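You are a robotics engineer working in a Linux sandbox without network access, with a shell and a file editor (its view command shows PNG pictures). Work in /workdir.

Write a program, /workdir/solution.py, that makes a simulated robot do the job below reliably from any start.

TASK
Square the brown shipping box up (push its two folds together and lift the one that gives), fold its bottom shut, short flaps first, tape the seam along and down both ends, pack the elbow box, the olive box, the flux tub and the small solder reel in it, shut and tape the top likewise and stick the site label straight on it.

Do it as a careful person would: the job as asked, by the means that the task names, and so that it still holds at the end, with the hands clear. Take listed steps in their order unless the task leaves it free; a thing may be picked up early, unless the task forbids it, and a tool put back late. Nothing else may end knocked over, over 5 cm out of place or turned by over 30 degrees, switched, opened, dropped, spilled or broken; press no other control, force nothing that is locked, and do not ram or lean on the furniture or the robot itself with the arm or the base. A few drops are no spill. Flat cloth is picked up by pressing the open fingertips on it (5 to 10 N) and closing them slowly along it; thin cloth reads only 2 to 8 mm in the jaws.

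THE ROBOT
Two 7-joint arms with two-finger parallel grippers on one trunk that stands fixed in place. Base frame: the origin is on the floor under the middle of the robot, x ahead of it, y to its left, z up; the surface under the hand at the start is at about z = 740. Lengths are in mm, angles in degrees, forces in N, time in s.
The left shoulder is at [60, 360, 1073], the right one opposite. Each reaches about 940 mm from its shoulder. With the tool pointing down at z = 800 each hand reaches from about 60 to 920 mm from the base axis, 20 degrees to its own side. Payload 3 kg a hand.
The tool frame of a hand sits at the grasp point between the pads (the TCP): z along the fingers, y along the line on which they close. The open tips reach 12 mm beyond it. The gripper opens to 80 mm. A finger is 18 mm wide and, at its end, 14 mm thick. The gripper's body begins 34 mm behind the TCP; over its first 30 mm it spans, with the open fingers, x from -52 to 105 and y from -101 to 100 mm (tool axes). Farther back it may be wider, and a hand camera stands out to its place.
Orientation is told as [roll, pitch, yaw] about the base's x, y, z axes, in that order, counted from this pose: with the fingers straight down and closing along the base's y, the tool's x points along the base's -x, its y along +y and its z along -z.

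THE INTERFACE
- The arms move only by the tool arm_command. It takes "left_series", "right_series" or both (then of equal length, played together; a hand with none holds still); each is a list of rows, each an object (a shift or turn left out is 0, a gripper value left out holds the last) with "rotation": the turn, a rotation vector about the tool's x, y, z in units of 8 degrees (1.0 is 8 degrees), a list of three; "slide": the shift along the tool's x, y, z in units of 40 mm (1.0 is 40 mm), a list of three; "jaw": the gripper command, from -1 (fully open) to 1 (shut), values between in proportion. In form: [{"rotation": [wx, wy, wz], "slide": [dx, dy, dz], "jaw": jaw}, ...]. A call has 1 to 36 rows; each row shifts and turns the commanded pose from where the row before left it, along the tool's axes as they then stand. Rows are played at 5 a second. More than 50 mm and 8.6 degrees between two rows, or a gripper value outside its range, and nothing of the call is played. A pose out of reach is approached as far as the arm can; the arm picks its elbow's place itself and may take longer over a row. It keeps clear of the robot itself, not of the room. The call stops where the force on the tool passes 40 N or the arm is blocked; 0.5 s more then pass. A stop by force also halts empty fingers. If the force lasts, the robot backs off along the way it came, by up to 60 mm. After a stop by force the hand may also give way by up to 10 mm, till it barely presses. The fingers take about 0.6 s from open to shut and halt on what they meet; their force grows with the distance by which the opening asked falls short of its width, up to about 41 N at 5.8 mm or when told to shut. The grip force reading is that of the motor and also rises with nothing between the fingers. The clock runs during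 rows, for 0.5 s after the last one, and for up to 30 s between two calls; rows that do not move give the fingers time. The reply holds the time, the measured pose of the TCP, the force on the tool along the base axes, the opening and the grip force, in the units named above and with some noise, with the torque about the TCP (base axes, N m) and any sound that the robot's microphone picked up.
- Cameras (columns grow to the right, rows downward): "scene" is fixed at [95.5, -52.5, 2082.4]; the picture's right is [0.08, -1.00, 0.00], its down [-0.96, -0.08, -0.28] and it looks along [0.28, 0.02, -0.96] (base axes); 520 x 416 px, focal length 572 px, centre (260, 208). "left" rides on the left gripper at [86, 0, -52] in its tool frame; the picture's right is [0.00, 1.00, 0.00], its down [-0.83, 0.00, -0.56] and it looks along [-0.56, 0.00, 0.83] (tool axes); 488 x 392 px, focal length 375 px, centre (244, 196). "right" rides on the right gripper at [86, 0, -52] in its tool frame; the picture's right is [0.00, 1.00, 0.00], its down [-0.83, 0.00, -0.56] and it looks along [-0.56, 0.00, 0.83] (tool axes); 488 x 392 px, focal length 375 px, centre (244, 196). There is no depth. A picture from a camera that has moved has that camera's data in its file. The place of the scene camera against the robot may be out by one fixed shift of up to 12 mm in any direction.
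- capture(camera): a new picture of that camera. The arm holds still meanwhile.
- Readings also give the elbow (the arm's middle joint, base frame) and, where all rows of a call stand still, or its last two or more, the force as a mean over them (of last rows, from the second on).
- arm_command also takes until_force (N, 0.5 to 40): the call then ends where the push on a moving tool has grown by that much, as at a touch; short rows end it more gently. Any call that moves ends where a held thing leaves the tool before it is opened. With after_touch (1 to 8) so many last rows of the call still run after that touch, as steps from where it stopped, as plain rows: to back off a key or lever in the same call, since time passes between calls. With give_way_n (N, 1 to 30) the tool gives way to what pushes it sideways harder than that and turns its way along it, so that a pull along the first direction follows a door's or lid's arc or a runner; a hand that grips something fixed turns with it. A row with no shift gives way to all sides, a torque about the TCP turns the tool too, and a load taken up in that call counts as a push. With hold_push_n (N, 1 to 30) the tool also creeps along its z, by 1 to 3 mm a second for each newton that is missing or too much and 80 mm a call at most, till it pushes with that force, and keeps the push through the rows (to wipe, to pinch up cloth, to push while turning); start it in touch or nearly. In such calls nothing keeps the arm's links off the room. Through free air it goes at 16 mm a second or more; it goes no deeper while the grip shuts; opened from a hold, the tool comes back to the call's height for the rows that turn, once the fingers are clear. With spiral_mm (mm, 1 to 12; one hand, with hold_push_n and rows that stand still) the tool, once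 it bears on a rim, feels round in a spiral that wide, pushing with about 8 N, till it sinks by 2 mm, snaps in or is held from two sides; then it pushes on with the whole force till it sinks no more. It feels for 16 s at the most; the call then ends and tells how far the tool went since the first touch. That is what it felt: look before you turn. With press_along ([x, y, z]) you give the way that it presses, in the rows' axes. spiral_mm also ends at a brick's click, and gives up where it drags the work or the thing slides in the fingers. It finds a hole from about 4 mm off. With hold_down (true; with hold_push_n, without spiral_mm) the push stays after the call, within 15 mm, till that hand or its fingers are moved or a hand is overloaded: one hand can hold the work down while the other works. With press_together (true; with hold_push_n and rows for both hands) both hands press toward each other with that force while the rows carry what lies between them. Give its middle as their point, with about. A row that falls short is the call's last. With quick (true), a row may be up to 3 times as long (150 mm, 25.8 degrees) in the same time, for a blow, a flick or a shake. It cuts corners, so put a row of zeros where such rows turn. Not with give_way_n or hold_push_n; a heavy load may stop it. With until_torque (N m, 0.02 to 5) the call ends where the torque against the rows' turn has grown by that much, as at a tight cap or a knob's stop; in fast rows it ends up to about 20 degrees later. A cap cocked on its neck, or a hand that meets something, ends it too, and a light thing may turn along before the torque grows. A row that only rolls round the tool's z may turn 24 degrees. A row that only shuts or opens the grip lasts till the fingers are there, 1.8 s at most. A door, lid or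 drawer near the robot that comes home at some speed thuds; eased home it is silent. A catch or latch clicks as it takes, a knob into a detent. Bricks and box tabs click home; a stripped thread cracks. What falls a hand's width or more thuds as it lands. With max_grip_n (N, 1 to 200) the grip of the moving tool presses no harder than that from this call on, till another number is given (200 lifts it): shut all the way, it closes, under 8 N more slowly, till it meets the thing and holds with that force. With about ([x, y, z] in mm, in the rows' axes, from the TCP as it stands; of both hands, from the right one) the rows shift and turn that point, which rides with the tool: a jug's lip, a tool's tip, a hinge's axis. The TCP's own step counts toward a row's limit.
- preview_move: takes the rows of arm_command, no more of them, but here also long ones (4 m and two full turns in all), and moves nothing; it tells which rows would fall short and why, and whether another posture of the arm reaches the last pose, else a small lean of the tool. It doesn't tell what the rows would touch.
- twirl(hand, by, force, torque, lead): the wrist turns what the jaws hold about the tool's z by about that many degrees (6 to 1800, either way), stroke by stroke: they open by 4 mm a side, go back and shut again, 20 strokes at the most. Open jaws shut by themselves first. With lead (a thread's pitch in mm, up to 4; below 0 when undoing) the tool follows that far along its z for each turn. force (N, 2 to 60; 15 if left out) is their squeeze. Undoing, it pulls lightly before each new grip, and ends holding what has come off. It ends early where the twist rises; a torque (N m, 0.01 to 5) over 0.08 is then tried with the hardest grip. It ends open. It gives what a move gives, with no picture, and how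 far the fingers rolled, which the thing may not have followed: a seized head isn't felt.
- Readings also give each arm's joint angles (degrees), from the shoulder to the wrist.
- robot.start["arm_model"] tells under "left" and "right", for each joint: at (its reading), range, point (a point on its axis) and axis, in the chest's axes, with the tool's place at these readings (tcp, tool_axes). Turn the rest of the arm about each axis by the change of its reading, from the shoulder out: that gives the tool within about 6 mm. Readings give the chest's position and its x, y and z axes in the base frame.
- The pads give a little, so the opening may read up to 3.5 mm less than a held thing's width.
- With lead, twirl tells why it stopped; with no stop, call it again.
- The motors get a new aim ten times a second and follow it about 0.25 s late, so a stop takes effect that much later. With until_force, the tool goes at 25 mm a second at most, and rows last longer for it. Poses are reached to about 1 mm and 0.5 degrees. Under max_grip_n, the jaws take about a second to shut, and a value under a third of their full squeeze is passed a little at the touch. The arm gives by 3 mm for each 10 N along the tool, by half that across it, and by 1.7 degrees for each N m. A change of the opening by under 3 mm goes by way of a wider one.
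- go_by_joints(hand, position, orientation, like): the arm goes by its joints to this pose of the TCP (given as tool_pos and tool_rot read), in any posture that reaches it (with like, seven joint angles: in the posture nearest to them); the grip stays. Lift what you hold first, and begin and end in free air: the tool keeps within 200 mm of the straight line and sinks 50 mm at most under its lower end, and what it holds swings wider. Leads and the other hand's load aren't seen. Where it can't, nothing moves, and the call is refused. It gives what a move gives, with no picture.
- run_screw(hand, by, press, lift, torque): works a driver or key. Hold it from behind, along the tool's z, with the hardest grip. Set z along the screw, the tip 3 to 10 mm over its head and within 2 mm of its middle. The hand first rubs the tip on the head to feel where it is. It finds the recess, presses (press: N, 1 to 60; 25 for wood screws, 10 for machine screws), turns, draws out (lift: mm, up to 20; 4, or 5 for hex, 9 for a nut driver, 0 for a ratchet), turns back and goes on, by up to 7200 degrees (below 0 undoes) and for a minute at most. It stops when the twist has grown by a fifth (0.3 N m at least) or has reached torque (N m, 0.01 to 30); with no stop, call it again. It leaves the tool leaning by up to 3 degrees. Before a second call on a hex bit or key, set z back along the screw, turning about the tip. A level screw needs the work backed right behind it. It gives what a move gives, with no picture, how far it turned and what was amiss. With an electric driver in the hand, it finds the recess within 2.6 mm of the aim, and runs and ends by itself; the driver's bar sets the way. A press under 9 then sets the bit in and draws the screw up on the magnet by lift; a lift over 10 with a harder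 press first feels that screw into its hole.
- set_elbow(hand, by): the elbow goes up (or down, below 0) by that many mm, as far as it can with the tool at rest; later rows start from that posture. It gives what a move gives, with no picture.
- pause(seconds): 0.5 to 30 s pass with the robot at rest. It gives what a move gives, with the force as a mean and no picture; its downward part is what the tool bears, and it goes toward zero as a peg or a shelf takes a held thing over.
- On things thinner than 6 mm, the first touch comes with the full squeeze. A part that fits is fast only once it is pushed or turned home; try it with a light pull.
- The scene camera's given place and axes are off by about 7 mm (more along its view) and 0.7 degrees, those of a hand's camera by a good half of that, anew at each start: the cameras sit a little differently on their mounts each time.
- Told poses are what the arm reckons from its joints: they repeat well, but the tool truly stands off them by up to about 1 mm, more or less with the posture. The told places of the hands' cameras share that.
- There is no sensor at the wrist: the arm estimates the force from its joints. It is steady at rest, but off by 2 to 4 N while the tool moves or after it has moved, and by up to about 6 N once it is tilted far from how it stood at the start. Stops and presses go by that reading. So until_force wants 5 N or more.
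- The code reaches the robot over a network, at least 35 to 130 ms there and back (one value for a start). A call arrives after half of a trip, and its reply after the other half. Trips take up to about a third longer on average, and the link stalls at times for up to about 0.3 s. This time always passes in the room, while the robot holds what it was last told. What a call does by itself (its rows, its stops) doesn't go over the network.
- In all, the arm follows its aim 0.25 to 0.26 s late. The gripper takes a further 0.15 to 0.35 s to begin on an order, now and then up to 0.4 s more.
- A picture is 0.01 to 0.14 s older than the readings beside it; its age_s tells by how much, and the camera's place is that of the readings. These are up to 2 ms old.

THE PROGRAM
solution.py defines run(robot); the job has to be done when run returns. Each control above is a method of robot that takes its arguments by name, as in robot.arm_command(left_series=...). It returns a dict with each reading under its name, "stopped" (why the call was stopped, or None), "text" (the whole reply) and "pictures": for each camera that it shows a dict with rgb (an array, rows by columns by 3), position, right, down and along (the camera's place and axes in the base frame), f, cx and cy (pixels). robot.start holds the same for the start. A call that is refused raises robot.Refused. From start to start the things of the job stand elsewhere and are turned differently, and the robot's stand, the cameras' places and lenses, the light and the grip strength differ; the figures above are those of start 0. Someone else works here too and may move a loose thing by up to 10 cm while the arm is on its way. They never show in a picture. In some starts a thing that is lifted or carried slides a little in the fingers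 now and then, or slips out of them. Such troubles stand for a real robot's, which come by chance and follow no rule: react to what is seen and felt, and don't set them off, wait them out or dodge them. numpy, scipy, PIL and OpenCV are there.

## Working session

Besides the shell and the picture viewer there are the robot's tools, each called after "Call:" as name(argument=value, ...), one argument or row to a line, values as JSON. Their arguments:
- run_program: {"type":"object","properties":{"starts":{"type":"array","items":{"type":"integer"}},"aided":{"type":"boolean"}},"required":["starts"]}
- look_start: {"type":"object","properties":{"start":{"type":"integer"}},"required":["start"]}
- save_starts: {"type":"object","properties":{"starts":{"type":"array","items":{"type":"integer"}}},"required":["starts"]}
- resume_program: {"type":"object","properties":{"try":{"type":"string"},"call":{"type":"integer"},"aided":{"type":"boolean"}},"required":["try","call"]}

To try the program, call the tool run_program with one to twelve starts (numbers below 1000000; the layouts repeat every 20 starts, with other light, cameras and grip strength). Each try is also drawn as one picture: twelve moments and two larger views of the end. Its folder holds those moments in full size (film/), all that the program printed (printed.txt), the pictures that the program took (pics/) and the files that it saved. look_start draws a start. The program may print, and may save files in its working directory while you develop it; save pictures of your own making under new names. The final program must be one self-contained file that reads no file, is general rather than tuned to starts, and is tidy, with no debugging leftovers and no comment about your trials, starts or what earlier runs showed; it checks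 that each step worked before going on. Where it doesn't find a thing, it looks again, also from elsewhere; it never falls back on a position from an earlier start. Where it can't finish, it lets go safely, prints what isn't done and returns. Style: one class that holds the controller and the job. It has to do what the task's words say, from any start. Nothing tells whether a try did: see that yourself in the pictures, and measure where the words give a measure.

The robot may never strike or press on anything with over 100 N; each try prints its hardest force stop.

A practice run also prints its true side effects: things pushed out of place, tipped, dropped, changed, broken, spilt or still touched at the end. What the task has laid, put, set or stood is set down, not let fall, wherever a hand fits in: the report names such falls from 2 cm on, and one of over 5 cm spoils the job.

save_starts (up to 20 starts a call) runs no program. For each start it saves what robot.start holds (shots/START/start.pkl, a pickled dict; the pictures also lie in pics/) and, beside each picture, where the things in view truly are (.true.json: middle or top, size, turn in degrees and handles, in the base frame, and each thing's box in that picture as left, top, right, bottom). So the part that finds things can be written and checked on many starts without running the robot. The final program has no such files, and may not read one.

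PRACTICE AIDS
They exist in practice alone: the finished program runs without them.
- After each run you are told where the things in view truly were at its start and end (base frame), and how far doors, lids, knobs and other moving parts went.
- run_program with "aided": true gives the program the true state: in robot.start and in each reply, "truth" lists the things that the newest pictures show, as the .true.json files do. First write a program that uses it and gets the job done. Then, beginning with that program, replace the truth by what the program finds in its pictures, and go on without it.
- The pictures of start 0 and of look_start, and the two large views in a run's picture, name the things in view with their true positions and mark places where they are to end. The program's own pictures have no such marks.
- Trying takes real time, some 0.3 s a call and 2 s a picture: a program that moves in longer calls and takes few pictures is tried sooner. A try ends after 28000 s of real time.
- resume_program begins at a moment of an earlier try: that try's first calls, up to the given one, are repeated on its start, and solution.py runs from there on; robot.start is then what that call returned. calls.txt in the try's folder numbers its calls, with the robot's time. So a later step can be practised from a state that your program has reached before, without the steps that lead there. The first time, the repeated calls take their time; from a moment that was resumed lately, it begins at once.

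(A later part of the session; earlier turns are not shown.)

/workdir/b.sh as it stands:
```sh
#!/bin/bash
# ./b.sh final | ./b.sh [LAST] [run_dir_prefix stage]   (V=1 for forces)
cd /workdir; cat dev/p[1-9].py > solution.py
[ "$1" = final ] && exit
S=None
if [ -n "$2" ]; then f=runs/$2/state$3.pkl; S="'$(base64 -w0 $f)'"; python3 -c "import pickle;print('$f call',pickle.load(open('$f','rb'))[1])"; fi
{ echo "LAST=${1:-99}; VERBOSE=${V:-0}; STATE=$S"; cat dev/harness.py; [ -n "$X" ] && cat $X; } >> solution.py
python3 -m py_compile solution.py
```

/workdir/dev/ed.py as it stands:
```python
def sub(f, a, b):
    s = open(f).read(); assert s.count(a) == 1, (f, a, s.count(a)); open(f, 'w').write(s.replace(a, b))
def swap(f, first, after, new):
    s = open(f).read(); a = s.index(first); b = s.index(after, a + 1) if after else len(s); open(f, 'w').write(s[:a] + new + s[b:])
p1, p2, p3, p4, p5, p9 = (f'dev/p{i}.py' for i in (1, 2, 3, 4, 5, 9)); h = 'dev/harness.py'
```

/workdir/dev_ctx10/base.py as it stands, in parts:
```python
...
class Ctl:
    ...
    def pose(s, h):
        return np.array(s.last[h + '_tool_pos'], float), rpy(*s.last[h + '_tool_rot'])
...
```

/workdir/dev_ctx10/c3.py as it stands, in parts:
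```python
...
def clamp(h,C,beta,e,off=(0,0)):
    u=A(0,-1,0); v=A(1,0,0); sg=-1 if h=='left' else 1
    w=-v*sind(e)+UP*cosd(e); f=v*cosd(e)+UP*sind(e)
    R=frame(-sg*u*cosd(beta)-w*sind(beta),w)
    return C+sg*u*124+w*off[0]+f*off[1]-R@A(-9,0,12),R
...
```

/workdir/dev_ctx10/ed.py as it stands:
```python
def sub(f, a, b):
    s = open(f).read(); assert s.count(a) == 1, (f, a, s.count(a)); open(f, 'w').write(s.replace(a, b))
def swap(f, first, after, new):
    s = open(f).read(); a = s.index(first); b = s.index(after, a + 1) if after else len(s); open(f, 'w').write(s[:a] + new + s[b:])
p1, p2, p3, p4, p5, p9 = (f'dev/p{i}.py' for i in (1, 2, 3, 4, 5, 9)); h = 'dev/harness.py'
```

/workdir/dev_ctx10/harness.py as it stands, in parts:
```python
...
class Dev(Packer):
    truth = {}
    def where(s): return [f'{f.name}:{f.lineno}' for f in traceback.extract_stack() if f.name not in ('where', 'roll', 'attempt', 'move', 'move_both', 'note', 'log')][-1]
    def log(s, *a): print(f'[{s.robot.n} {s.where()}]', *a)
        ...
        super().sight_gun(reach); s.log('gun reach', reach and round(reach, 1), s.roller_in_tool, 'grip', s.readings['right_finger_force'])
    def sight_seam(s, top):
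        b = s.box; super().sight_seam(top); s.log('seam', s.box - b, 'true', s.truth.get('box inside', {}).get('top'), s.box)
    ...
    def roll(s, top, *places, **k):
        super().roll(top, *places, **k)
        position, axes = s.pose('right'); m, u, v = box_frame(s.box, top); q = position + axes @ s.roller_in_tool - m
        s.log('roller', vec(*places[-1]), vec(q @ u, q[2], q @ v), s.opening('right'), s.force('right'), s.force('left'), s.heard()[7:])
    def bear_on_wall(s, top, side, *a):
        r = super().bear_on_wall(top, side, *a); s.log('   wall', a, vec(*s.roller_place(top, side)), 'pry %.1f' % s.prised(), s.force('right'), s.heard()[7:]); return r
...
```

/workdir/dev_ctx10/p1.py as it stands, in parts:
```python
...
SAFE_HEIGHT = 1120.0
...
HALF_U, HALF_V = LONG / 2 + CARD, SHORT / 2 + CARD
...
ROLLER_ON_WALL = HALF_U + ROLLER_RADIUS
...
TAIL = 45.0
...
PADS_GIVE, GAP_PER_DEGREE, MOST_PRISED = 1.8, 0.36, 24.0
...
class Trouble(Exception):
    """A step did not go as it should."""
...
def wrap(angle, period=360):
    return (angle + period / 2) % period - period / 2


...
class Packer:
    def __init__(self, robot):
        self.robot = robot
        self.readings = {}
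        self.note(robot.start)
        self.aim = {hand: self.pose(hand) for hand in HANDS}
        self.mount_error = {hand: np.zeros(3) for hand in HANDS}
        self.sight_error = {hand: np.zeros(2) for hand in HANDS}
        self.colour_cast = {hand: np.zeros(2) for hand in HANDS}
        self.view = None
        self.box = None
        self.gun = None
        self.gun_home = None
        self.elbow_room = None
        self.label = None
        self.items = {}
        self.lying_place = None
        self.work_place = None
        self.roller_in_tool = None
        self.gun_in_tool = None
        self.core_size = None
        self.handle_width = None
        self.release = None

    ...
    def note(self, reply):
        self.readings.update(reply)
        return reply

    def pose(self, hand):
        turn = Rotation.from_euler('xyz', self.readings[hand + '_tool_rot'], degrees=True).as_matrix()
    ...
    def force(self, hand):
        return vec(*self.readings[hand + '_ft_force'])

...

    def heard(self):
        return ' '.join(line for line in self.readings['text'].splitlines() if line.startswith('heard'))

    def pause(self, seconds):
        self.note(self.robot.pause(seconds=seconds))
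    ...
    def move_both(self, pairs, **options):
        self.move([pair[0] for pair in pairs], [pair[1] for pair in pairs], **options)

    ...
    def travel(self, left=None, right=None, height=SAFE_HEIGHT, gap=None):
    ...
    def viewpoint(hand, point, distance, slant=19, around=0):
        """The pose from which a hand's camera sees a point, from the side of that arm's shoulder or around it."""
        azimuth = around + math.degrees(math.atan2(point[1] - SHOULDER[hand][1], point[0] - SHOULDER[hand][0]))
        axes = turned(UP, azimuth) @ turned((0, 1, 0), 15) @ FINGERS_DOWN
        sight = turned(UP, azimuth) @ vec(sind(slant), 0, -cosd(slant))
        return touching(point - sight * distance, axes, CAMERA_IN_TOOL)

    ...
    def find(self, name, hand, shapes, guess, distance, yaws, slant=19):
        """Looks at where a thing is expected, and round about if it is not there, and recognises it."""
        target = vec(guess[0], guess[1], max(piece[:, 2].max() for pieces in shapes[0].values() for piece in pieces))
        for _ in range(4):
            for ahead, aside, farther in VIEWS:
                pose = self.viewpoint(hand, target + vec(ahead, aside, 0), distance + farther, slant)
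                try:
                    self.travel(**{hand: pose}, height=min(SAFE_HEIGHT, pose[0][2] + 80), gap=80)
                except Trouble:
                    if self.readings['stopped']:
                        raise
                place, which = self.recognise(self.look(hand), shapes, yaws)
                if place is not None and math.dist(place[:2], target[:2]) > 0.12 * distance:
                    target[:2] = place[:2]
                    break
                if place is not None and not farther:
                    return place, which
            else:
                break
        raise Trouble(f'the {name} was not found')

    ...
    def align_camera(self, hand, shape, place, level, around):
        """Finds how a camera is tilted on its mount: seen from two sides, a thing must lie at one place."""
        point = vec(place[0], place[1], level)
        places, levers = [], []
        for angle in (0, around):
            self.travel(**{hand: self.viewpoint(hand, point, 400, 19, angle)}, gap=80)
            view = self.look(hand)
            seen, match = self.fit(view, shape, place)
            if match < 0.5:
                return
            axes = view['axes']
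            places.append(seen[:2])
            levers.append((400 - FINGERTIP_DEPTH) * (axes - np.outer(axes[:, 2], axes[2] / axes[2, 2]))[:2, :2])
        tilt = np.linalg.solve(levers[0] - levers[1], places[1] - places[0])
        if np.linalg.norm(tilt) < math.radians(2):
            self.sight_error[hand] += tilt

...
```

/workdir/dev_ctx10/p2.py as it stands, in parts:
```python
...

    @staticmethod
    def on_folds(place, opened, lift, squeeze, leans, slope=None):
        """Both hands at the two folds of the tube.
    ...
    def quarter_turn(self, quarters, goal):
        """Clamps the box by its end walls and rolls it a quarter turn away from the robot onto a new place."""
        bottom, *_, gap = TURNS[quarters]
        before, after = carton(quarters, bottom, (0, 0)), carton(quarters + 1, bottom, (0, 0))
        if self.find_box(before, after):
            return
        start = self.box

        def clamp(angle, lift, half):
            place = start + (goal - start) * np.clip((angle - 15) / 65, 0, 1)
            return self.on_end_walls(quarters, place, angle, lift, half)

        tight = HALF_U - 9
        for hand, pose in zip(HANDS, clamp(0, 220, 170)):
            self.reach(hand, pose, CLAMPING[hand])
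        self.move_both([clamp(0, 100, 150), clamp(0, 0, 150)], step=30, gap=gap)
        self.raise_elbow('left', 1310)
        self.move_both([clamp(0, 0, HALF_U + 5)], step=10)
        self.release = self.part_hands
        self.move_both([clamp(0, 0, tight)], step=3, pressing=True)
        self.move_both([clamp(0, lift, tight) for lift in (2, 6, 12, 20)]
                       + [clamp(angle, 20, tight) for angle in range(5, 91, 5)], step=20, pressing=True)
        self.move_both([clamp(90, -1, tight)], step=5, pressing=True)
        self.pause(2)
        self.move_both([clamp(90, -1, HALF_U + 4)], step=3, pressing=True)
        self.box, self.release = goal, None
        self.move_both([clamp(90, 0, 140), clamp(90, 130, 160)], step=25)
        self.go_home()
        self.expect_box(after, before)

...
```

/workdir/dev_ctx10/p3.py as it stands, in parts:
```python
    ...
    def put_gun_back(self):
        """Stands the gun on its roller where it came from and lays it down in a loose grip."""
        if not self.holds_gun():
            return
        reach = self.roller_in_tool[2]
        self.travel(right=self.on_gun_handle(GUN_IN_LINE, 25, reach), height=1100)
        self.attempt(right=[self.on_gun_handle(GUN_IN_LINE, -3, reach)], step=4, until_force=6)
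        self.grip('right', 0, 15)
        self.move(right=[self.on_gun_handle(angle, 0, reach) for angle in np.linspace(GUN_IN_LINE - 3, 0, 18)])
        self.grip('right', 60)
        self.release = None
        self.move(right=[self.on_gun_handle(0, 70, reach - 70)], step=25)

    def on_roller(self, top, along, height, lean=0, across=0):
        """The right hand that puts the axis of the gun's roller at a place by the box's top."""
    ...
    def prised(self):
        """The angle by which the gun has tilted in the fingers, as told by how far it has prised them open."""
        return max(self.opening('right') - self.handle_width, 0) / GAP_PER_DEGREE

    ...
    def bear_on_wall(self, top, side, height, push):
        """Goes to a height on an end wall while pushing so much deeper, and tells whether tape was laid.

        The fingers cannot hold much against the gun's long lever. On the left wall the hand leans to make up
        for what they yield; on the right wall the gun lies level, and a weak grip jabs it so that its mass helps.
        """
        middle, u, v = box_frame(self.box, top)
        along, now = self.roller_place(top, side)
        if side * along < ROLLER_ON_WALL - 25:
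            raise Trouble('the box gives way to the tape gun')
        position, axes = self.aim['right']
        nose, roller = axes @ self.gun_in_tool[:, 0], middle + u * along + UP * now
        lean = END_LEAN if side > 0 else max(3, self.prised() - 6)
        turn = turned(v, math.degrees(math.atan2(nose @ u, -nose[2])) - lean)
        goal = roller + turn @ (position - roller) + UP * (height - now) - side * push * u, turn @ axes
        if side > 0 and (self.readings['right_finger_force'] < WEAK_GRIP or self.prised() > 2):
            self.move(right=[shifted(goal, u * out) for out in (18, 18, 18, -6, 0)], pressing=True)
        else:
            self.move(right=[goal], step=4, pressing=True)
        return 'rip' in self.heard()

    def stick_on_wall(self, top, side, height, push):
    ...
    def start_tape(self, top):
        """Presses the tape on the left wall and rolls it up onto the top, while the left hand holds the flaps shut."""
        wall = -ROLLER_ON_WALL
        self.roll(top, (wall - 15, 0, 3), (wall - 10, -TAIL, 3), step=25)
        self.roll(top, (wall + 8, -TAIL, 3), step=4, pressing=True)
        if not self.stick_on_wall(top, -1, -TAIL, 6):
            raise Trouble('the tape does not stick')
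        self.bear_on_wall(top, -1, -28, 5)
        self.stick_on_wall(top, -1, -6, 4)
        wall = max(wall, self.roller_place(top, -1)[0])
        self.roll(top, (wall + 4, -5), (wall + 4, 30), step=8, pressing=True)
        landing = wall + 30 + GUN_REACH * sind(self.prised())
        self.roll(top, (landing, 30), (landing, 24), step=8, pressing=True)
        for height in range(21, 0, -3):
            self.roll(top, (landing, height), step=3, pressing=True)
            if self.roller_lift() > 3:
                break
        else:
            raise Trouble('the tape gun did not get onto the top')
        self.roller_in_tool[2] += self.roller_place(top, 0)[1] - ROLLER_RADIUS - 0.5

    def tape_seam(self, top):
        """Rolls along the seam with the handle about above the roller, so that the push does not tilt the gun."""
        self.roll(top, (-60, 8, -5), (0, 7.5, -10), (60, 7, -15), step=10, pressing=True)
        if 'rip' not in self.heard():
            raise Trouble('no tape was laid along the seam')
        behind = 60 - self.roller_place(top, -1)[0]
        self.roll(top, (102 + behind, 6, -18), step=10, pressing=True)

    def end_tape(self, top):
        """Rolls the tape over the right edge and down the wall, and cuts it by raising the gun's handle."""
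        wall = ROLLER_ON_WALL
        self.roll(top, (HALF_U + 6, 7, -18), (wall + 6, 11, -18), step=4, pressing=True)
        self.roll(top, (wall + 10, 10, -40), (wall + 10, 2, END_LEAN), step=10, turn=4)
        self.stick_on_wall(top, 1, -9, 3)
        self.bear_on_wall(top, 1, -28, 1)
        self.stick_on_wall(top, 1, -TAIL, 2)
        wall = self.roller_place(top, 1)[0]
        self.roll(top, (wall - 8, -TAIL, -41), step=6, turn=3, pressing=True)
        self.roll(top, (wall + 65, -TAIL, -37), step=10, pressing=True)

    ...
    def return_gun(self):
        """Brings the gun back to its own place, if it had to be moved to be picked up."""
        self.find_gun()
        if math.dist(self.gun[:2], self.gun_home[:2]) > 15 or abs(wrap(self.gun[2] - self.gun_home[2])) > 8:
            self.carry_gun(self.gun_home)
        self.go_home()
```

```bash
cd /workdir && python3 - <<'E'
exec(open('dev/ed.py').read())
# count rips, cap pushes
sub(p1, "        self.release = None\n\n    # ---", "        self.release = None\n        self.rips = 0\n\n    # ---")
sub(p1, """        self.readings.update(reply)
        return reply
""", """        self.readings.update(reply)
        self.rips += sum(line.count('rip') for line in reply['text'].splitlines() if line.startswith('heard'))
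        return reply
""")
sub(p1, """    def heard(self):
        return ' '.join(line for line in self.readings['text'].splitlines() if line.startswith('heard'))

""", "")
sub(h, "    def where(s)", "    def heard(self): return ' '.join(line for line in self.readings['text'].splitlines() if line.startswith('heard'))\n    def where(s)")
sub(p3, '''while pushing so much deeper, and tells whether tape was laid.''', '''while pushing so much deeper.''')
sub(p3, """        if side * along < ROLLER_ON_WALL - 25:
            raise Trouble('the box gives way to the tape gun')
""", """        if side * along < ROLLER_ON_WALL - 25 or (now > 4 and side * along < ROLLER_ON_WALL - 6):
            raise Trouble('the roller does not bear on the wall')
""")
swap(p3, "        return 'rip' in self.heard()\n", "    def sight_seam", '''
    def stick_on_wall(self, top, side, height, push, rips):
        """Pushes the roller deeper step by step, till the tape has been heard more than so many times."""
        unloaded = self.force('right')
        self.bear_on_wall(top, side, height, push)
        while self.rips <= rips and self.prised() < MOST_PRISED and abs(self.force('right') - unloaded)[1] < 9:
            self.bear_on_wall(top, side, height, push)

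''')
sub(p3, """        wall = -ROLLER_ON_WALL
""", """        wall, rips = -ROLLER_ON_WALL, self.rips
""")
sub(p3, """        if not self.stick_on_wall(top, -1, -TAIL, 6):
            raise""", """        self.stick_on_wall(top, -1, -TAIL, 6, rips)
        if self.rips == rips:
            raise""")
sub(p3, "self.stick_on_wall(top, -1, -6, 4)", "self.stick_on_wall(top, -1, -6, 4, self.rips)")
sub(p3, """        self.roll(top, (-60, 8, -5), (0, 7.5, -10), (60, 7, -15), step=10, pressing=True)
        if 'rip' not in self.heard():""", """        rips = self.rips
        self.roll(top, (-60, 8, -5), (0, 7.5, -10), (60, 7, -15), step=10, pressing=True)
        if self.rips == rips:""")
sub(p3, """        self.stick_on_wall(top, 1, -9, 3)
        self.bear_on_wall(top, 1, -28, 1)
        self.stick_on_wall(top, 1, -TAIL, 2)
""", """        self.bear_on_wall(top, 1, -12, 2)
        self.stick_on_wall(top, 1, -28, 3, self.rips)
        self.stick_on_wall(top, 1, -TAIL - 2, 2, self.rips)
""")
sub(p3, "> 15 or abs(wrap(self.gun[2] - self.gun_home[2])) > 8", "> 28 or abs(wrap(self.gun[2] - self.gun_home[2])) > 15")
sub(p1, """            self.travel(**{hand: self.viewpoint(hand, point, 400, 19, angle)}, gap=80)
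            view""", """            if not self.reaches(hand, self.viewpoint(hand, point, 400, 19, angle)):
                return
            view""")
sub(p1, """                try:
                    self.travel(**{hand: pose}, height=min(SAFE_HEIGHT, pose[0][2] + 80), gap=80)
                except Trouble:
                    if self.readings['stopped']:
                        raise
""", """                self.reaches(hand, pose)
""")
sub(p1, """    @staticmethod
    def pixels(view""", """    def reaches(self, hand, viewpoint):
        \"\"\"Takes an open hand to a viewpoint, or as near to it as it gets.\"\"\"
        try:
            self.travel(**{hand: viewpoint}, height=min(SAFE_HEIGHT, viewpoint[0][2] + 80), gap=80)
        except Trouble:
            if self.readings['stopped']:
                raise
            return False
        return True

    @staticmethod
    def pixels(view""")
E
sed -n 1,22p runs/092_start101/log.txt | cut -c1-220; V=2 ./b.sh 2 092_start116 2
```

```text
== 0 find the things (call 0)
[11] found tape gun [ 601.5 -620.5   23.1] 0
[15 align_camera:1392] aligned right [-0.3 -0.2]
[17 travel:301] left hand out of reach, approached as far as the arm can: row 5 (row 5: the arm is stretched; short by 28.0 mm and 3.0 degrees)
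[17 travel:301] [ 664   33 1155] [ 26  51   5  26   0 117  16] [ 325  225 1208] [ 450 -500 1148] [-21 -26   1 134   0  72 -20] [  -1 -334 1393]
[18 travel:307] left hand out of reach, approached as far as the arm can: row 2 (row 2: the arm is stretched; short by 17.0 mm and 2.0 degrees)
[18 travel:307] [ 665   34 1154] [ 26  51   5  25   0 118  16] [ 326  225 1207] [ 450 -500 1148] [-21 -26   1 134   0  72 -20] [  -1 -334 1393]
[20] found label [762.4  28.    6.8] 0
[21 travel:301] left hand out of reach, approached as far as the arm can: row 2 (row 2: the arm is stretched; short by 5.0 mm and 1.0 degrees)
[21 travel:301] [ 667   36 1150] [ 25  52   5  26   0 117  14] [ 327  225 1205] [ 450 -500 1148] [-21 -26   1 134   0  72 -20] [  -1 -334 1393]
[22 travel:307] left hand out of reach, approached as far as the arm can: row 2 (row 2: the arm is stretched; short by 6.0 mm and 1.0 degrees)
[22 travel:307] [ 668   37 1148] [ 25  52   5  26   0 117  13] [ 327  226 1205] [ 450 -500 1148] [-21 -26   1 134   0  72 -20] [  -1 -334 1393]
TROUBLE [23] the left hand found no way: it found no way there; nothing moved survey:608 align_cameras:572 align_camera:1392 align_camera:555 travel:309 swing:1378 swing:318
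[26 swing:1378] swing left [ 12. -30.  -3. 136.  -2.  74.  10.] [ 12. -30.  -3. 136.  -2.  74.  10.]
[28 swing:1378] swing right [-21. -26.   1. 133.   0.  73. -20.] [ -8. -26. -10. 133.  -5.  73. -15.]
[39] found tape gun [ 599.7 -621.3   23.2] 0
[43 align_camera:1392] aligned right [-0.3 -0.1]
[45 travel:301] left hand out of reach, approached as far as the arm can: row 5 (row 5: the arm is stretched; short by 28.0 mm and 3.0 degrees)
[45 travel:301] [ 664   33 1154] [ 25  53   9  22  -3 119  16] [ 328  221 1198] [ 450 -500 1150] [-22 -26   2 134   1  73 -20] [   0 -334 1393]
[46 travel:307] left hand out of reach, approached as far as the arm can: row 2 (row 2: the arm is stretched; short by 16.0 mm and 2.0 degrees)
[46 travel:307] [ 665   34 1153] [ 24  50   8  28  -3 116  16] [ 323  227 1214] [ 450 -500 1150] [-22 -26   2 134   1  73 -20] [   0 -334 1393]
[48] found label [762.9  27.2   6.7] 0
runs/092_start116/state2.pkl call 42
```

Call:
resume_program(
  try="runs/092_start116",
  call=42,
)

```text
start 116: the program crashed; ended at 104 s after 0 calls; force stops 0; side effects: none; picture: runs/093_start116/film.png
truly, at the start (base frame, mm): elbow box middle [466.0, 239.0, 764.0], turned -93.0 degrees; brown shipping box inside top [468.0, -204.0, 828.0], turned -63.0 degrees; olive box middle [371.0, 147.0, 760.0], turned -93.0 degrees; flux tub middle [460.0, 139.0, 764.0], turned -93.0 degrees; small solder reel middle [376.0, 248.0, 759.0], turned -93.0 degrees; site label middle [664.0, 73.0, 815.0], turned -75.0 degrees; order tray middle [418.0, 196.0, 746.0], turned -93.0 degrees; brown shipping box back wall middle [586.0, -335.0, 752.0], turned to 178.0 degrees (shut 90.0, open 0.0); brown shipping box back bottom flap middle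 [502.0, -378.0, 752.0], turned to 0.0 degrees (shut 90.0, open 0.0); brown shipping box back top flap middle [669.0, -292.0, 752.0], turned to 0.0 degrees (shut 90.0, open 0.0); brown shipping box left wall middle [492.0, -153.0, 749.0], turned to 2.0 degrees (shut 90.0, open 0.0); label feeder middle [689.0, 80.0, 777.0], turned -75.0 degrees; brown shipping box front bottom flap middle [424.0, -227.0, 742.0], turned to 0.0 degrees (shut 90.0, open 0.0); brown shipping box front top flap middle [591.0, -141.0, 742.0], turned to 0.0 degrees (shut 90.0, open 0.0); brown shipping box left bottom flap middle [412.0, -194.0, 749.0], turned to 0.0 degrees (shut 90.0, open 0.0); brown shipping box left top flap middle [572.0, -111.0, 749.0], turned to 0.0 degrees (shut 90.0, open 0.0)
truly, at the end (base frame, mm): brown shipping box middle [488.0, -223.0, 742.0], turned -90.0 degrees; elbow box middle [466.0, 239.0, 764.0], turned -93.0 degrees; olive box middle [371.0, 147.0, 760.0], turned -93.0 degrees; flux tub middle [460.0, 139.0, 764.0], turned -93.0 degrees; small solder reel middle [376.0, 248.0, 759.0], turned -93.0 degrees; site label middle [664.0, 73.0, 815.0], turned -75.0 degrees; brown shipping box back wall middle [487.0, -277.0, 907.0], turned to 108.7 degrees (shut 90.0, open 0.0); brown shipping box back bottom flap middle [393.0, -277.0, 907.0], turned to 0.0 degrees (shut 90.0, open 0.0); brown shipping box back top flap middle [581.0, -278.0, 907.0], turned to 0.0 degrees (shut 90.0, open 0.0); brown shipping box right bottom flap middle [397.0, -371.0, 823.0], turned to -0.0 degrees (shut 90.0, open 0.0); brown shipping box right wall middle [487.0, -372.0, 824.0], turned to 71.3 degrees (shut 90.0, open 0.0); brown shipping box left bottom flap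 middle [398.0, -128.0, 825.0], turned to 0.0 degrees (shut 90.0, open 0.0); brown shipping box left wall middle [488.0, -128.0, 825.0], turned to 71.3 degrees (shut 90.0, open 0.0); brown shipping box right top flap middle [577.0, -373.0, 823.0], turned to -0.0 degrees (shut 90.0, open 0.0); brown shipping box left top flap middle [578.0, -129.0, 825.0], turned to 0.0 degrees (shut 90.0, open 0.0); order tray middle [418.0, 196.0, 746.0], turned -93.0 degrees
truly, parts that move: brown shipping box back wall turns from 90 (shut) to 0 (open) degrees: 178 at the start, 50.4 to 178 on the way, 108.7 at the end; brown shipping box back bottom flap turns from 90 (shut) to 0 (open) degrees: 0 at the start, 0 to 0 on the way, 0 at the end; brown shipping box back top flap turns from 90 (shut) to 0 (open) degrees: 0 at the start, 0 to 0 on the way, 0 at the end; brown shipping box left wall turns from 90 (shut) to 0 (open) degrees: 2 at the start, 2 to 129.6 on the way, 71.3 at the end; brown shipping box front bottom flap turns from 90 (shut) to 0 (open) degrees: 0 at the start, 0 to 0 on the way, 0 at the end; brown shipping box front top flap turns from 90 (shut) to 0 (open) degrees: 0 at the start, 0 to 0 on the way, 0 at the end; brown shipping box left bottom flap turns from 90 (shut) to 0 (open) degrees: 0 at the start, 0 to 0 on the way, 0 at the end; brown shipping box left top flap turns from 90 (shut) to 0 (open) degrees: 0 at the start, 0 to 0 on the way, 0 at the end
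Traceback (most recent call last):
  File "solution.py", line 1435, in run
    Dev(Counted(robot)).work()
    ~~~^^^^^^^^^^^^^^^^
  File "solution.py", line 185, in __init__
    self.note(robot.start)
    ~~~~~~~~~^^^^^^^^^^^^^
  File "solution.py", line 1371, in note
    super().note(reply)
    ~~~~~~~~~~~~^^^^^^^
  File "solution.py", line 210, in note
    self.rips += sum(line.count('rip') for line in reply['text'].splitlines() if line.startswith('heard'))
    ^^^^^^^^^
AttributeError: 'Dev' object has no attribute 'rips'
```

```bash
cd /workdir && python3 - <<'E'
exec(open('dev/ed.py').read())
sub(p1, "        self.release = None\n        self.rips = 0\n", "        self.release = None\n")
sub(p1, "        self.readings = {}\n", "        self.readings = {}\n        self.rips = 0\n")
E
V=2 ./b.sh 2 092_start116 2
```

```text
runs/092_start116/state2.pkl call 42
```

Call:
resume_program(
  try="runs/092_start116",
  call=42,
)

```text
start 116: the program ran to its end; ended at 240 s after 61 calls; force stops 3, the hardest at 40 N; side effects: none; picture: runs/094_start116/film.png
truly, at the start (base frame, mm): elbow box middle [466.0, 239.0, 764.0], turned -93.0 degrees; brown shipping box inside top [468.0, -204.0, 828.0], turned -63.0 degrees; olive box middle [371.0, 147.0, 760.0], turned -93.0 degrees; flux tub middle [460.0, 139.0, 764.0], turned -93.0 degrees; small solder reel middle [376.0, 248.0, 759.0], turned -93.0 degrees; site label middle [664.0, 73.0, 815.0], turned -75.0 degrees; order tray middle [418.0, 196.0, 746.0], turned -93.0 degrees; brown shipping box back wall middle [586.0, -335.0, 752.0], turned to 178.0 degrees (shut 90.0, open 0.0); brown shipping box back bottom flap middle [502.0, -378.0, 752.0], turned to 0.0 degrees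 (shut 90.0, open 0.0); brown shipping box back top flap middle [669.0, -292.0, 752.0], turned to 0.0 degrees (shut 90.0, open 0.0); brown shipping box left wall middle [492.0, -153.0, 749.0], turned to 2.0 degrees (shut 90.0, open 0.0); label feeder middle [689.0, 80.0, 777.0], turned -75.0 degrees; brown shipping box front bottom flap middle [424.0, -227.0, 742.0], turned to 0.0 degrees (shut 90.0, open 0.0); brown shipping box front top flap middle [591.0, -141.0, 742.0], turned to 0.0 degrees (shut 90.0, open 0.0); brown shipping box left bottom flap middle [412.0, -194.0, 749.0], turned to 0.0 degrees (shut 90.0, open 0.0); brown shipping box left top flap middle [572.0, -111.0, 749.0], turned to 0.0 degrees (shut 90.0, open 0.0)
truly, at the end (base frame, mm): brown shipping box middle [398.0, -160.0, 876.0], turned -91.0 degrees; elbow box middle [466.0, 239.0, 764.0], turned -93.0 degrees; brown shipping box inside top [485.0, -161.0, 921.0], turned -91.0 degrees; olive box middle [371.0, 147.0, 760.0], turned -93.0 degrees; flux tub middle [460.0, 139.0, 764.0], turned -93.0 degrees; small solder reel middle [376.0, 248.0, 759.0], turned -93.0 degrees; site label middle [664.0, 73.0, 815.0], turned -75.0 degrees; brown shipping box front bottom flap middle [399.0, -160.0, 970.0], turned to 0.1 degrees (shut 90.0, open 0.0); brown shipping box right bottom flap middle [483.0, -282.0, 966.0], turned to -0.0 degrees (shut 90.0, open 0.0); brown shipping box back bottom flap middle [572.0, -160.0, 970.0], turned to 0.0 degrees (shut 90.0, open 0.0); brown shipping box left bottom flap middle [488.0, -38.0, 966.0], turned to 0.0 degrees (shut 90.0, open 0.0); order tray middle [418.0, 196.0, 746.0], turned -93.0 degrees; brown shipping box right wall middle [483.0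, -282.0, 876.0], turned to 91.0 degrees (shut 90.0, open 0.0); brown shipping box back wall middle [572.0, -160.0, 876.0], turned to 89.0 degrees (shut 90.0, open 0.0); brown shipping box left wall middle [488.0, -38.0, 876.0], turned to 91.0 degrees (shut 90.0, open 0.0)
truly, parts that move: brown shipping box back wall turns from 90 (shut) to 0 (open) degrees: 178 at the start, 87.9 to 178 on the way, 89 at the end; brown shipping box back bottom flap turns from 90 (shut) to 0 (open) degrees: 0 at the start, 0 to 0 on the way, 0 at the end; brown shipping box back top flap turns from 90 (shut) to 0 (open) degrees: 0 at the start, 0 to 0 on the way, 0 at the end; brown shipping box left wall turns from 90 (shut) to 0 (open) degrees: 2 at the start, 2 to 92.1 on the way, 91 at the end; brown shipping box front bottom flap turns from 90 (shut) to 0 (open) degrees: 0 at the start, 0 to 0.1 on the way, 0.1 at the end; brown shipping box front top flap turns from 90 (shut) to 0 (open) degrees: 0 at the start, 0 to 0.1 on the way, 0.1 at the end; brown shipping box left bottom flap turns from 90 (shut) to 0 (open) degrees: 0 at the start, 0 to 0 on the way, 0 at the end; brown shipping box left top flap turns from 90 (shut) to 0 (open) degrees: 0 at the start, 0 to 0 on the way, 0 at the end
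TROUBLE [50] stopped in row 5 (left hand): the force on the tool passed its limit at 40 N (the readings are from after the  quarter_turn:763
TROUBLE [65] stopped in row 5 (left hand): the force on the tool passed its limit at 40 N (the readings are from after the  quarter_turn:763
TROUBLE [80] stopped in row 5 (left hand): the force on the tool passed its limit at 40 N (the readings are from after the  quarter_turn:763
DONE
```

```bash
cd /workdir && cut -c1-230 runs/094_start116/log.txt | sed 's/  */ /g' | head -30
```

```text
[0 __init__:186] [ 451 300 1150] [ 4 -30 4 136 2 73 6] [ -24 359 1389] [ 441 -254 1194] [-19 -23 29 119 8 97 -10] [ 20 -304 1392]
== 2 turn its bottom up (call 42)
[43 travel:300] [ 451 300 1150] [ 4 -30 4 136 2 73 6] [ -24 359 1389] [ 439 -282 1194] [-21 -24 26 120 8 96 -10] [ 15 -304 1392]
[44] found box [ 488.4 -272.2 0.2] 0
[45 swing:314] [ 480 -88 1100] [-44 26 94 125 151 15 -64] [ 215 396 1358] [ 439 -282 1194] [-21 -24 26 120 8 96 -10] [ 15 -304 1392]
[45 swing:1386] swing left [ 4. -30. 4. 136. 2. 73. 6.] [-44. 26. 94. 125. 151. 15. -64.]
[46 swing:314] [ 480 -88 1100] [-44 26 94 125 151 16 -64] [ 215 396 1358] [ 481 -457 1100] [-36 -9 -4 141 69 92 -16] [ 81 -382 1398]
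[46 swing:1386] swing right [-21. -24. 26. 120. 8. 96. -10.] [-36. -9. -4. 141. 69. 92. -16.]
[47 quarter_turn:759] [ 479 -107 879] [-12 44 54 125 151 38 -82] [ 323 346 1266] [ 480 -437 879] [-34 20 -2 140 75 82 -44] [ 212 -467 1342]
[48 raise_elbow:329] [ 480 -107 879] [ 8 32 35 127 151 46 -66] [ 275 283 1307] [ 480 -437 879] [-34 20 -2 140 75 81 -44] [ 212 -466 1342]
[49 quarter_turn:761] [ 480 -126 879] [ 10 33 35 124 152 43 -67] [ 278 274 1301] [ 482 -419 880] [-33 19 0 142 78 80 -44] [ 210 -459 1346]
[50 quarter_turn:763] STOP stopped in row 5 (left hand): the force on the tool passed its limit at 40 N (the readings are from after the [ 480.9 -127.2 879.8] [ 482.3 -417.2 883.2]
[50 quarter_turn:763] [ 481 -127 880] [ 10 33 34 123 152 41 -66] [ 276 272 1301] [ 482 -417 883] [-33 18 0 143 79 80 -44] [ 208 -457 1347]
[50 quarter_turn:763] F [1.5 4.9 8.5] [ 1.9 -1.7 0.6] 49.7 50.2
TROUBLE [50] stopped in row 5 (left hand): the force on the tool passed its limit at 40 N (the readings are from after the quarter_turn:763
[51 part_hands:681] STOP stopped in row 3 (right hand): touch [ 481. -127.4 878. ] [ 483. -418.7 883.1]
[51 part_hands:681] [ 481 -127 878] [ 11 33 34 123 152 41 -66] [ 277 272 1300] [ 483 -419 883] [-33 18 0 143 79 80 -44] [ 208 -458 1347]
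[52 withdraw:344] [ 482 -106 881] [ 8 31 34 126 150 42 -64] [ 271 282 1310] [ 482 -438 885] [-34 19 -2 141 77 82 -43] [ 208 -464 1345]
[53 withdraw:344] [ 482 -107 1082] [ 5 3 42 127 139 28 -33] [ 131 299 1386] [ 483 -439 1085] [-34 -10 -3 144 72 88 -18] [ 77 -378 1399]
[54 travel:300] [ 448 301 1150] [-17 -33 21 137 12 74 -2] [ -34 300 1380] [ 483 -438 1085] [-34 -10 -3 144 72 88 -18] [ 77 -378 1399]
[55 swing:314] [ 448 301 1150] [ 4 -30 4 137 2 73 7] [ -29 359 1387] [ 483 -438 1085] [-34 -10 -3 144 72 88 -18] [ 78 -378 1399]
[55 swing:1386] swing left [-17. -33. 21. 137. 12. 74. -2.] [ 4. -30. 4. 137. 2. 73. 7.]
[56 travel:300] [ 448 301 1150] [ 3 -30 4 137 2 73 7] [ -29 359 1387] [ 450 -500 1150] [-37 -27 15 133 7 73 -26] [ 16 -300 1391]
[57 swing:314] [ 448 301 1150] [ 3 -30 4 137 2 73 7] [ -29 359 1387] [ 450 -500 1151] [ -8 -26 -10 133 -5 73 -16] [ -9 -365 1392]
[57 swing:1386] swing right [-37. -27. 15. 133. 7. 73. -26.] [ -8. -26. -10. 133. -5. 73. -16.]
[58 travel:300] [ 448 301 1150] [ 3 -30 4 137 2 73 7] [ -29 359 1387] [ 438 -283 1194] [ 3 -21 7 120 2 96 -2] [ 20 -352 1397]
[59] found box [ 489.9 -279.3 1.2] 0
[60 swing:314] [ 478 -95 1100] [-48 11 96 127 145 23 -45] [ 155 343 1385] [ 438 -283 1194] [ 3 -21 7 120 2 96 -2] [ 20 -352 1397]
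[60 swing:1386] swing left [ 3. -30. 4. 137. 2. 73. 7.] [-48. 11. 96. 127. 145. 23. -45.]
[61 swing:314] [ 478 -95 1100] [-48 11 96 127 145 23 -45] [ 155 342 1385] [ 485 -465 1099] [-34 -7 -6 138 68 93 -17] [ 89 -390 1397]
```

```bash
cd /workdir && python3 - <<'E'
exec(open('dev/ed.py').read())
swap(p2, "        self.move_both([clamp(0, 0, HALF_U + 5)], step=10)", "        self.move_both([clamp(90, -1, tight)]", """        self.move_both([clamp(0, 0, HALF_U + 10)], step=10)
        self.release = self.part_hands
        self.move_both([clamp(0, 3, HALF_U), clamp(0, 9, HALF_U - 4), clamp(0, 16, tight)], step=3, pressing=True)
        self.move_both([clamp(angle, 20, tight) for angle in range(0, 91, 5)], step=20, pressing=True)
""")
sub(p2, '''        """Clamps the box by its end walls and rolls it a quarter turn away from the robot onto a new place."""''',
'''        """Clamps the box by its end walls and rolls it a quarter turn away from the robot onto a new place.

        The hands rise as they clamp: a tube that leans grows taller as it is squared, and would jam on the table.
        """''')
E
V=1 ./b.sh 6 092_start116 2
```

```text
runs/092_start116/state2.pkl call 42
```

Call:
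resume_program(
  try="runs/092_start116",
  call=42,
)

```text
start 116: the program ran to its end; ended at 426 s after 129 calls; force stops 0; side effects: none; picture: runs/095_start116/film.png
truly, at the start (base frame, mm): elbow box middle [466.0, 239.0, 764.0], turned -93.0 degrees; brown shipping box inside top [468.0, -204.0, 828.0], turned -63.0 degrees; olive box middle [371.0, 147.0, 760.0], turned -93.0 degrees; flux tub middle [460.0, 139.0, 764.0], turned -93.0 degrees; small solder reel middle [376.0, 248.0, 759.0], turned -93.0 degrees; site label middle [664.0, 73.0, 815.0], turned -75.0 degrees; order tray middle [418.0, 196.0, 746.0], turned -93.0 degrees; brown shipping box back wall middle [586.0, -335.0, 752.0], turned to 178.0 degrees (shut 90.0, open 0.0); brown shipping box back bottom flap middle [502.0, -378.0, 752.0], turned to 0.0 degrees (shut 90.0, open 0.0); brown shipping box back top flap middle [669.0, -292.0, 752.0], turned to 0.0 degrees (shut 90.0, open 0.0); brown shipping box left wall middle [492.0, -153.0, 749.0], turned to 2.0 degrees (shut 90.0, open 0.0); label feeder middle [689.0, 80.0, 777.0], turned -75.0 degrees; brown shipping box front bottom flap middle [424.0, -227.0, 742.0], turned to 0.0 degrees (shut 90.0, open 0.0); brown shipping box front top flap middle [591.0, -141.0, 742.0], turned to 0.0 degrees (shut 90.0, open 0.0); brown shipping box left bottom flap middle [412.0, -194.0, 749.0], turned to 0.0 degrees (shut 90.0, open 0.0); brown shipping box left top flap middle [572.0, -111.0, 749.0], turned to 0.0 degrees (shut 90.0, open 0.0)
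truly, at the end (base frame, mm): brown shipping box middle [575.0, -160.0, 792.0], turned -90.0 degrees; elbow box middle [466.0, 239.0, 764.0], turned -93.0 degrees; brown shipping box inside top [488.0, -160.0, 748.0], turned -90.0 degrees; olive box middle [371.0, 147.0, 760.0], turned -93.0 degrees; flux tub middle [460.0, 139.0, 764.0], turned -93.0 degrees; small solder reel middle [376.0, 248.0, 759.0], turned -93.0 degrees; site label middle [664.0, 73.0, 815.0], turned -75.0 degrees; brown shipping box back top flap middle [402.0, -157.0, 886.0], turned to 0.9 degrees (shut 90.0, open 0.0); brown shipping box right top flap middle [489.0, -280.0, 882.0], turned to -0.0 degrees (shut 90.0, open 0.0); brown shipping box front top flap middle [574.0, -160.0, 886.0], turned to 1.3 degrees (shut 90.0, open 0.0); brown shipping box left top flap middle [487.0, -37.0, 882.0], turned to 0.0 degrees (shut 90.0, open 0.0); brown shipping box back wall middle [401.0, -157.0, 792.0], turned to 88.9 degrees (shut 90.0, open 0.0); order tray middle [418.0, 196.0, 746.0], turned -93.0 degrees; brown shipping box right wall middle [488.0, -280.0, 792.0], turned to 91.1 degrees (shut 90.0, open 0.0); brown shipping box left wall middle [487.0, -37.0, 792.0], turned to 91.1 degrees (shut 90.0, open 0.0)
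truly, parts that move: brown shipping box back wall turns from 90 (shut) to 0 (open) degrees: 178 at the start, 88.2 to 178 on the way, 88.9 at the end; brown shipping box back bottom flap turns from 90 (shut) to 0 (open) degrees: 0 at the start, 0 to 90.3 on the way, 90 at the end; brown shipping box back top flap turns from 90 (shut) to 0 (open) degrees: 0 at the start, -0.9 to 1 on the way, 0.9 at the end; brown shipping box left wall turns from 90 (shut) to 0 (open) degrees: 2 at the start, 2 to 91.8 on the way, 91.1 at the end; brown shipping box front bottom flap turns from 90 (shut) to 0 (open) degrees: 0 at the start, 0 to 90.3 on the way, 90.2 at the end; brown shipping box front top flap turns from 90 (shut) to 0 (open) degrees: 0 at the start, 0 to 4.2 on the way, 1.3 at the end; brown shipping box left bottom flap turns from 90 (shut) to 0 (open) degrees: 0 at the start, 0 to 148.7 on the way, 89.9 at the end; brown shipping box left top flap turns from 90 (shut) to 0 (open) degrees: 0 at the start, 0 to 0 on the way, 0 at the end
DONE
```

```bash
cd /workdir && grep -v 'swing\|fold_flaps' runs/095_start116/log.txt | cut -c1-150 | sed 's/  */ /g' | head -80
```

```text
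== 2 turn its bottom up (call 42)
[44] found box [ 488.4 -272.2 0.2] 0
[50 quarter_turn:766] F [ 2.4 17.9 4.1] [ 0.6 -17.1 -1.3] 50.2 50.5
[51 quarter_turn:767] F [ 2.2 21.1 4.3] [ 1.7 -16.5 -2.1] 50.0 50.2
[52 quarter_turn:768] F [ 3.4 18.4 9.9] [ 3.7 -17.4 -0.6] 50.0 50.2
[54 quarter_turn:770] F [1.5 0.4 3.2] [ 3.3 3.1 -1.7] 50.0 50.0
[58] found box [ 484.3 -157. -0.8] 0
== 3 fold its bottom shut (call 58)
[60] found box [ 484.2 -156.7 -0.9] 0
[74] found box [ 487.8 -155.2 -5.1] 0
== 4 tape its bottom (call 74)
[76] found box [ 487.9 -155.5 -5. ] 0
[78] found tape gun [ 588. -577.4 -14.9] 0
[81 still_there:1405] still match 0.75 gain 0.06 [ 3.3 -1.3 -0. ]
[84 take_gun:902] F [2.4 0.6 0.4] [-1.8 -1.4 -3. ] 0.0 21.9
[87 take_gun:907] STOP stopped in row 10 (right hand): touch [ 449.4 300. 1150.9] [ 653.9 -613. 1018.7]
[89 sight_gun:1398] gun reach 266.1 [-22.8 32.5 263.4] grip 44.6
[94 run_tape:1085] roller [-161.1 40. ] [-160.5 41.4 0.8] 21.9 [-0.6 0. -4.4] [ 3.7 -2.9 1.1] 
[97 sight_gun:1398] gun reach None [-24.2 32.5 266.2] grip 44.4
[97 sight_seam:1400] seam [-8.5 0.7 -0.5] true None [ 479.3 -154.8 -5.5]
[98 start_tape:1037] roller [-146.1 -45. 3. ] [-147.2 -45.1 1. ] 21.9 [ 0. -1.5 -3.3] [ 2.9 1.7 17.5] 
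[99 start_tape:1038] roller [-128.1 -45. 3. ] [-134.3 -46. 1.9] 21.9 [-0.8 2.2 -4.3] [ 2.4 -0.9 17. ] 
[100 bear_on_wall:1419] wall (-45.0, 6) [-141.1 -45. ] pry 0.0 [-0.1 4.6 -3.4] 
[101 bear_on_wall:1419] wall (-45.0, 6) [-137.1 -44.9] pry 0.0 [-0.5 4.8 -2.9] rip
[102 bear_on_wall:1419] wall (-28, 5) [-135.4 -28.1] pry 0.6 [-1.3 5.1 -3.5] rip
[103 bear_on_wall:1419] wall (-6, 4) [-135.3 -6.9] pry 1.4 [ 0.1 5.3 -4.4] rip
[104 start_tape:1045] roller [-131.3 30. ] [-131.1 29.4 1.4] 21.9 [-0.8 0.9 -4.3] [ 2.2 -0.4 17.7] 
[105 start_tape:1047] roller [-105.3 24. ] [-105.6 23.7 1.6] 21.9 [-1. 0.7 -3.9] [ 1.5 -0.1 17.3] 
[106 start_tape:1049] roller [-105.3 21. ] [-105. 20.9 2.4] 21.9 [-0.9 -0.5 -3.4] [ 1.5 -0.7 17.1] 
[107 start_tape:1049] roller [-105.3 18. ] [-104.9 17.7 2.1] 21.9 [ 0.2 0.2 -2.2] [ 1.5 -0.8 17.3] 
[108 start_tape:1049] roller [-105.3 15. ] [-104.8 14.4 1.9] 21.9 [-0.2 -0.1 -2.7] [ 1.2 -0.6 17.6] 
[109 start_tape:1049] roller [-105.3 12. ] [-105.3 12.5 1.7] 21.9 [ 0.6 0.3 -1. ] [ 1.4 -0.7 17.4] 
[110 start_tape:1049] roller [-105.3 9. ] [-104.9 12.3 1.9] 21.9 [0. 1.8 6.4] [ 0.2 0. 18.5] rip
[112 tape_seam:1059] roller [ 60. 7. -15.] [53.8 12.8 3.8] 21.9 [0.4 1.3 8.3] [ 1.6 -1.1 0.8] rip, rip, rip, rip
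[113 tape_seam:1063] roller [116.5 6. -18. ] [110.1 12.6 3.5] 21.9 [-0.1 2.8 9.1] [ 3.1 -3.5 0.1] rip, rip
[116 end_tape:1068] roller [142.1 11. -18. ] [143.7 10.1 3.4] 21.9 [-0.3 -0.4 -3.6] [-0.3 1.4 15.2] 
[117 end_tape:1069] roller [146.1 2. -82. ] [144.7 0.7 -0.4] 22.1 [ 2. 3.2 -4.7] [ 2.4 1.3 16.7] rip
[118 bear_on_wall:1419] wall (-12, 2) [146.5 -11.1] pry 0.6 [ 2.3 4.3 -4.9] 
[119 bear_on_wall:1419] wall (-28, 3) [143. -28.8] pry 0.6 [ 1.8 2.7 -4.9] 
[120 bear_on_wall:1419] wall (-28, 3) [141.8 -29. ] pry 0.6 [ 2.1 0. -4.8] rip
[121 bear_on_wall:1419] wall (-47.0, 2) [141.8 -48.3] pry 0.6 [ 2. -2.8 -4.1] rip
[122 end_tape:1074] roller [133.8 -45. -41. ] [133.2 -45.5 0.1] 23.0 [ 0.6 0.9 -3.6] [ 2.3 6.4 13.6] 
[123 end_tape:1075] roller [206.8 -45. -37. ] [205.2 -45.5 0. ] 23.0 [ 0.9 2.1 -4. ] [ 0.4 6.7 13.7] 
[124 run_tape:1096] heard: snap
[124 run_tape:1096] roller [256.1 20. -20. ] [254.4 20.8 0.7] 21.9 [ 0.6 -0.5 -3.5] [ 2.7 3.8 14. ] snap
[128 put_gun_back:945] STOP stopped in row 8 (right hand): touch [ 450.6 301.3 1149.3] [ 648.2 -611.9 1007.3]
[134] found box [ 484.5 -154.6 -5. ] 0
== 5 turn it on its side (call 140)
[142] found box [ 484.7 -154.1 -5.2] 0
[147 quarter_turn:766] F [ 4.2 20.4 2.8] [ -1.2 -18.2 -0.9] 50.0 50.0
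[148 quarter_turn:767] F [-1.4 21.1 2. ] [ 3.6 -16.3 -2.4] 50.2 50.0
[149 quarter_turn:768] F [ 0.8 18.7 8.7] [ 3.9 -17. -0.4] 50.2 50.0
[151 quarter_turn:770] F [1.1 2.2 3.7] [ 3. 3.8 -2.1] 50.0 50.0
[155] found box [ 488.2 -238.9 0.1] 0
== 6 turn it upright (call 155)
[157] found box [ 488. -239.2 0.3] 0
[163 quarter_turn:766] F [ 1. 19.7 2.9] [ 1.8 -17.1 0. ] 36.2 35.6
[164 quarter_turn:767] F [ 0. 19.9 1.3] [ 3.7 -16.2 -0.4] 36.2 35.6
[165 quarter_turn:768] F [ 0.9 16.4 4.3] [ 3.5 -15.7 0.5] 36.2 35.6
[167 quarter_turn:770] F [2.6 2.2 2.5] [ 2. 2.7 -0.7] 35.9 35.4
[171] found box [ 490.2 -155.6 0.1] 0
DONE
```

```bash
cd /workdir && ls runs/095_start116/pics | grep png | tr '\n' ' '; cat mont.py; for s in 103 115 119; do ls runs/092_start$s/pics | grep png | tail -3 | tr '\n' ' '; done
```

```text
057_right.png 059_right.png 078_right.png 080_right.png 099_right.png 101_right.png 103_right.png 107_right.png 116_right.png 126_right.png 168_right.png 171_left.png 174_right.png 177_right.png 192_right.png 194_right.png 209_right.png import sys
from PIL import Image
# mont.py out cols scale files...
out, cols, sc = sys.argv[1], int(sys.argv[2]), float(sys.argv[3]); fs = sys.argv[4:]
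ims = [Image.open(f).convert('RGB') for f in fs]
w = int(max(i.width for i in ims) * sc); h = int(max(i.height for i in ims) * sc)
W = Image.new('RGB', (w * cols, h * ((len(ims) + cols - 1) // cols)))
import os
for k, i in enumerate(ims):
    i = i.resize((int(i.width * sc), int(i.height * sc)), Image.LANCZOS)
    if os.environ.get('ROT'): i = i.rotate(180)
    W.paste(i, (k % cols * w, k // cols * h))
W.save(out)
179_right.png 182_left.png 185_right.png 178_right.png 181_left.png 183_right.png 182_right.png 186_left.png 188_right.png 
```

```bash
cd /workdir && python3 mont.py v/m.png 4 0.8 runs/095_start116/pics/{171_left,174_right}.png runs/092_start103/pics/{182_left,185_right}.png runs/092_start115/pics/{181_left,183_right}.png runs/092_start119/pics/{186_left,188_right}.png
```

```text
(no output)
```

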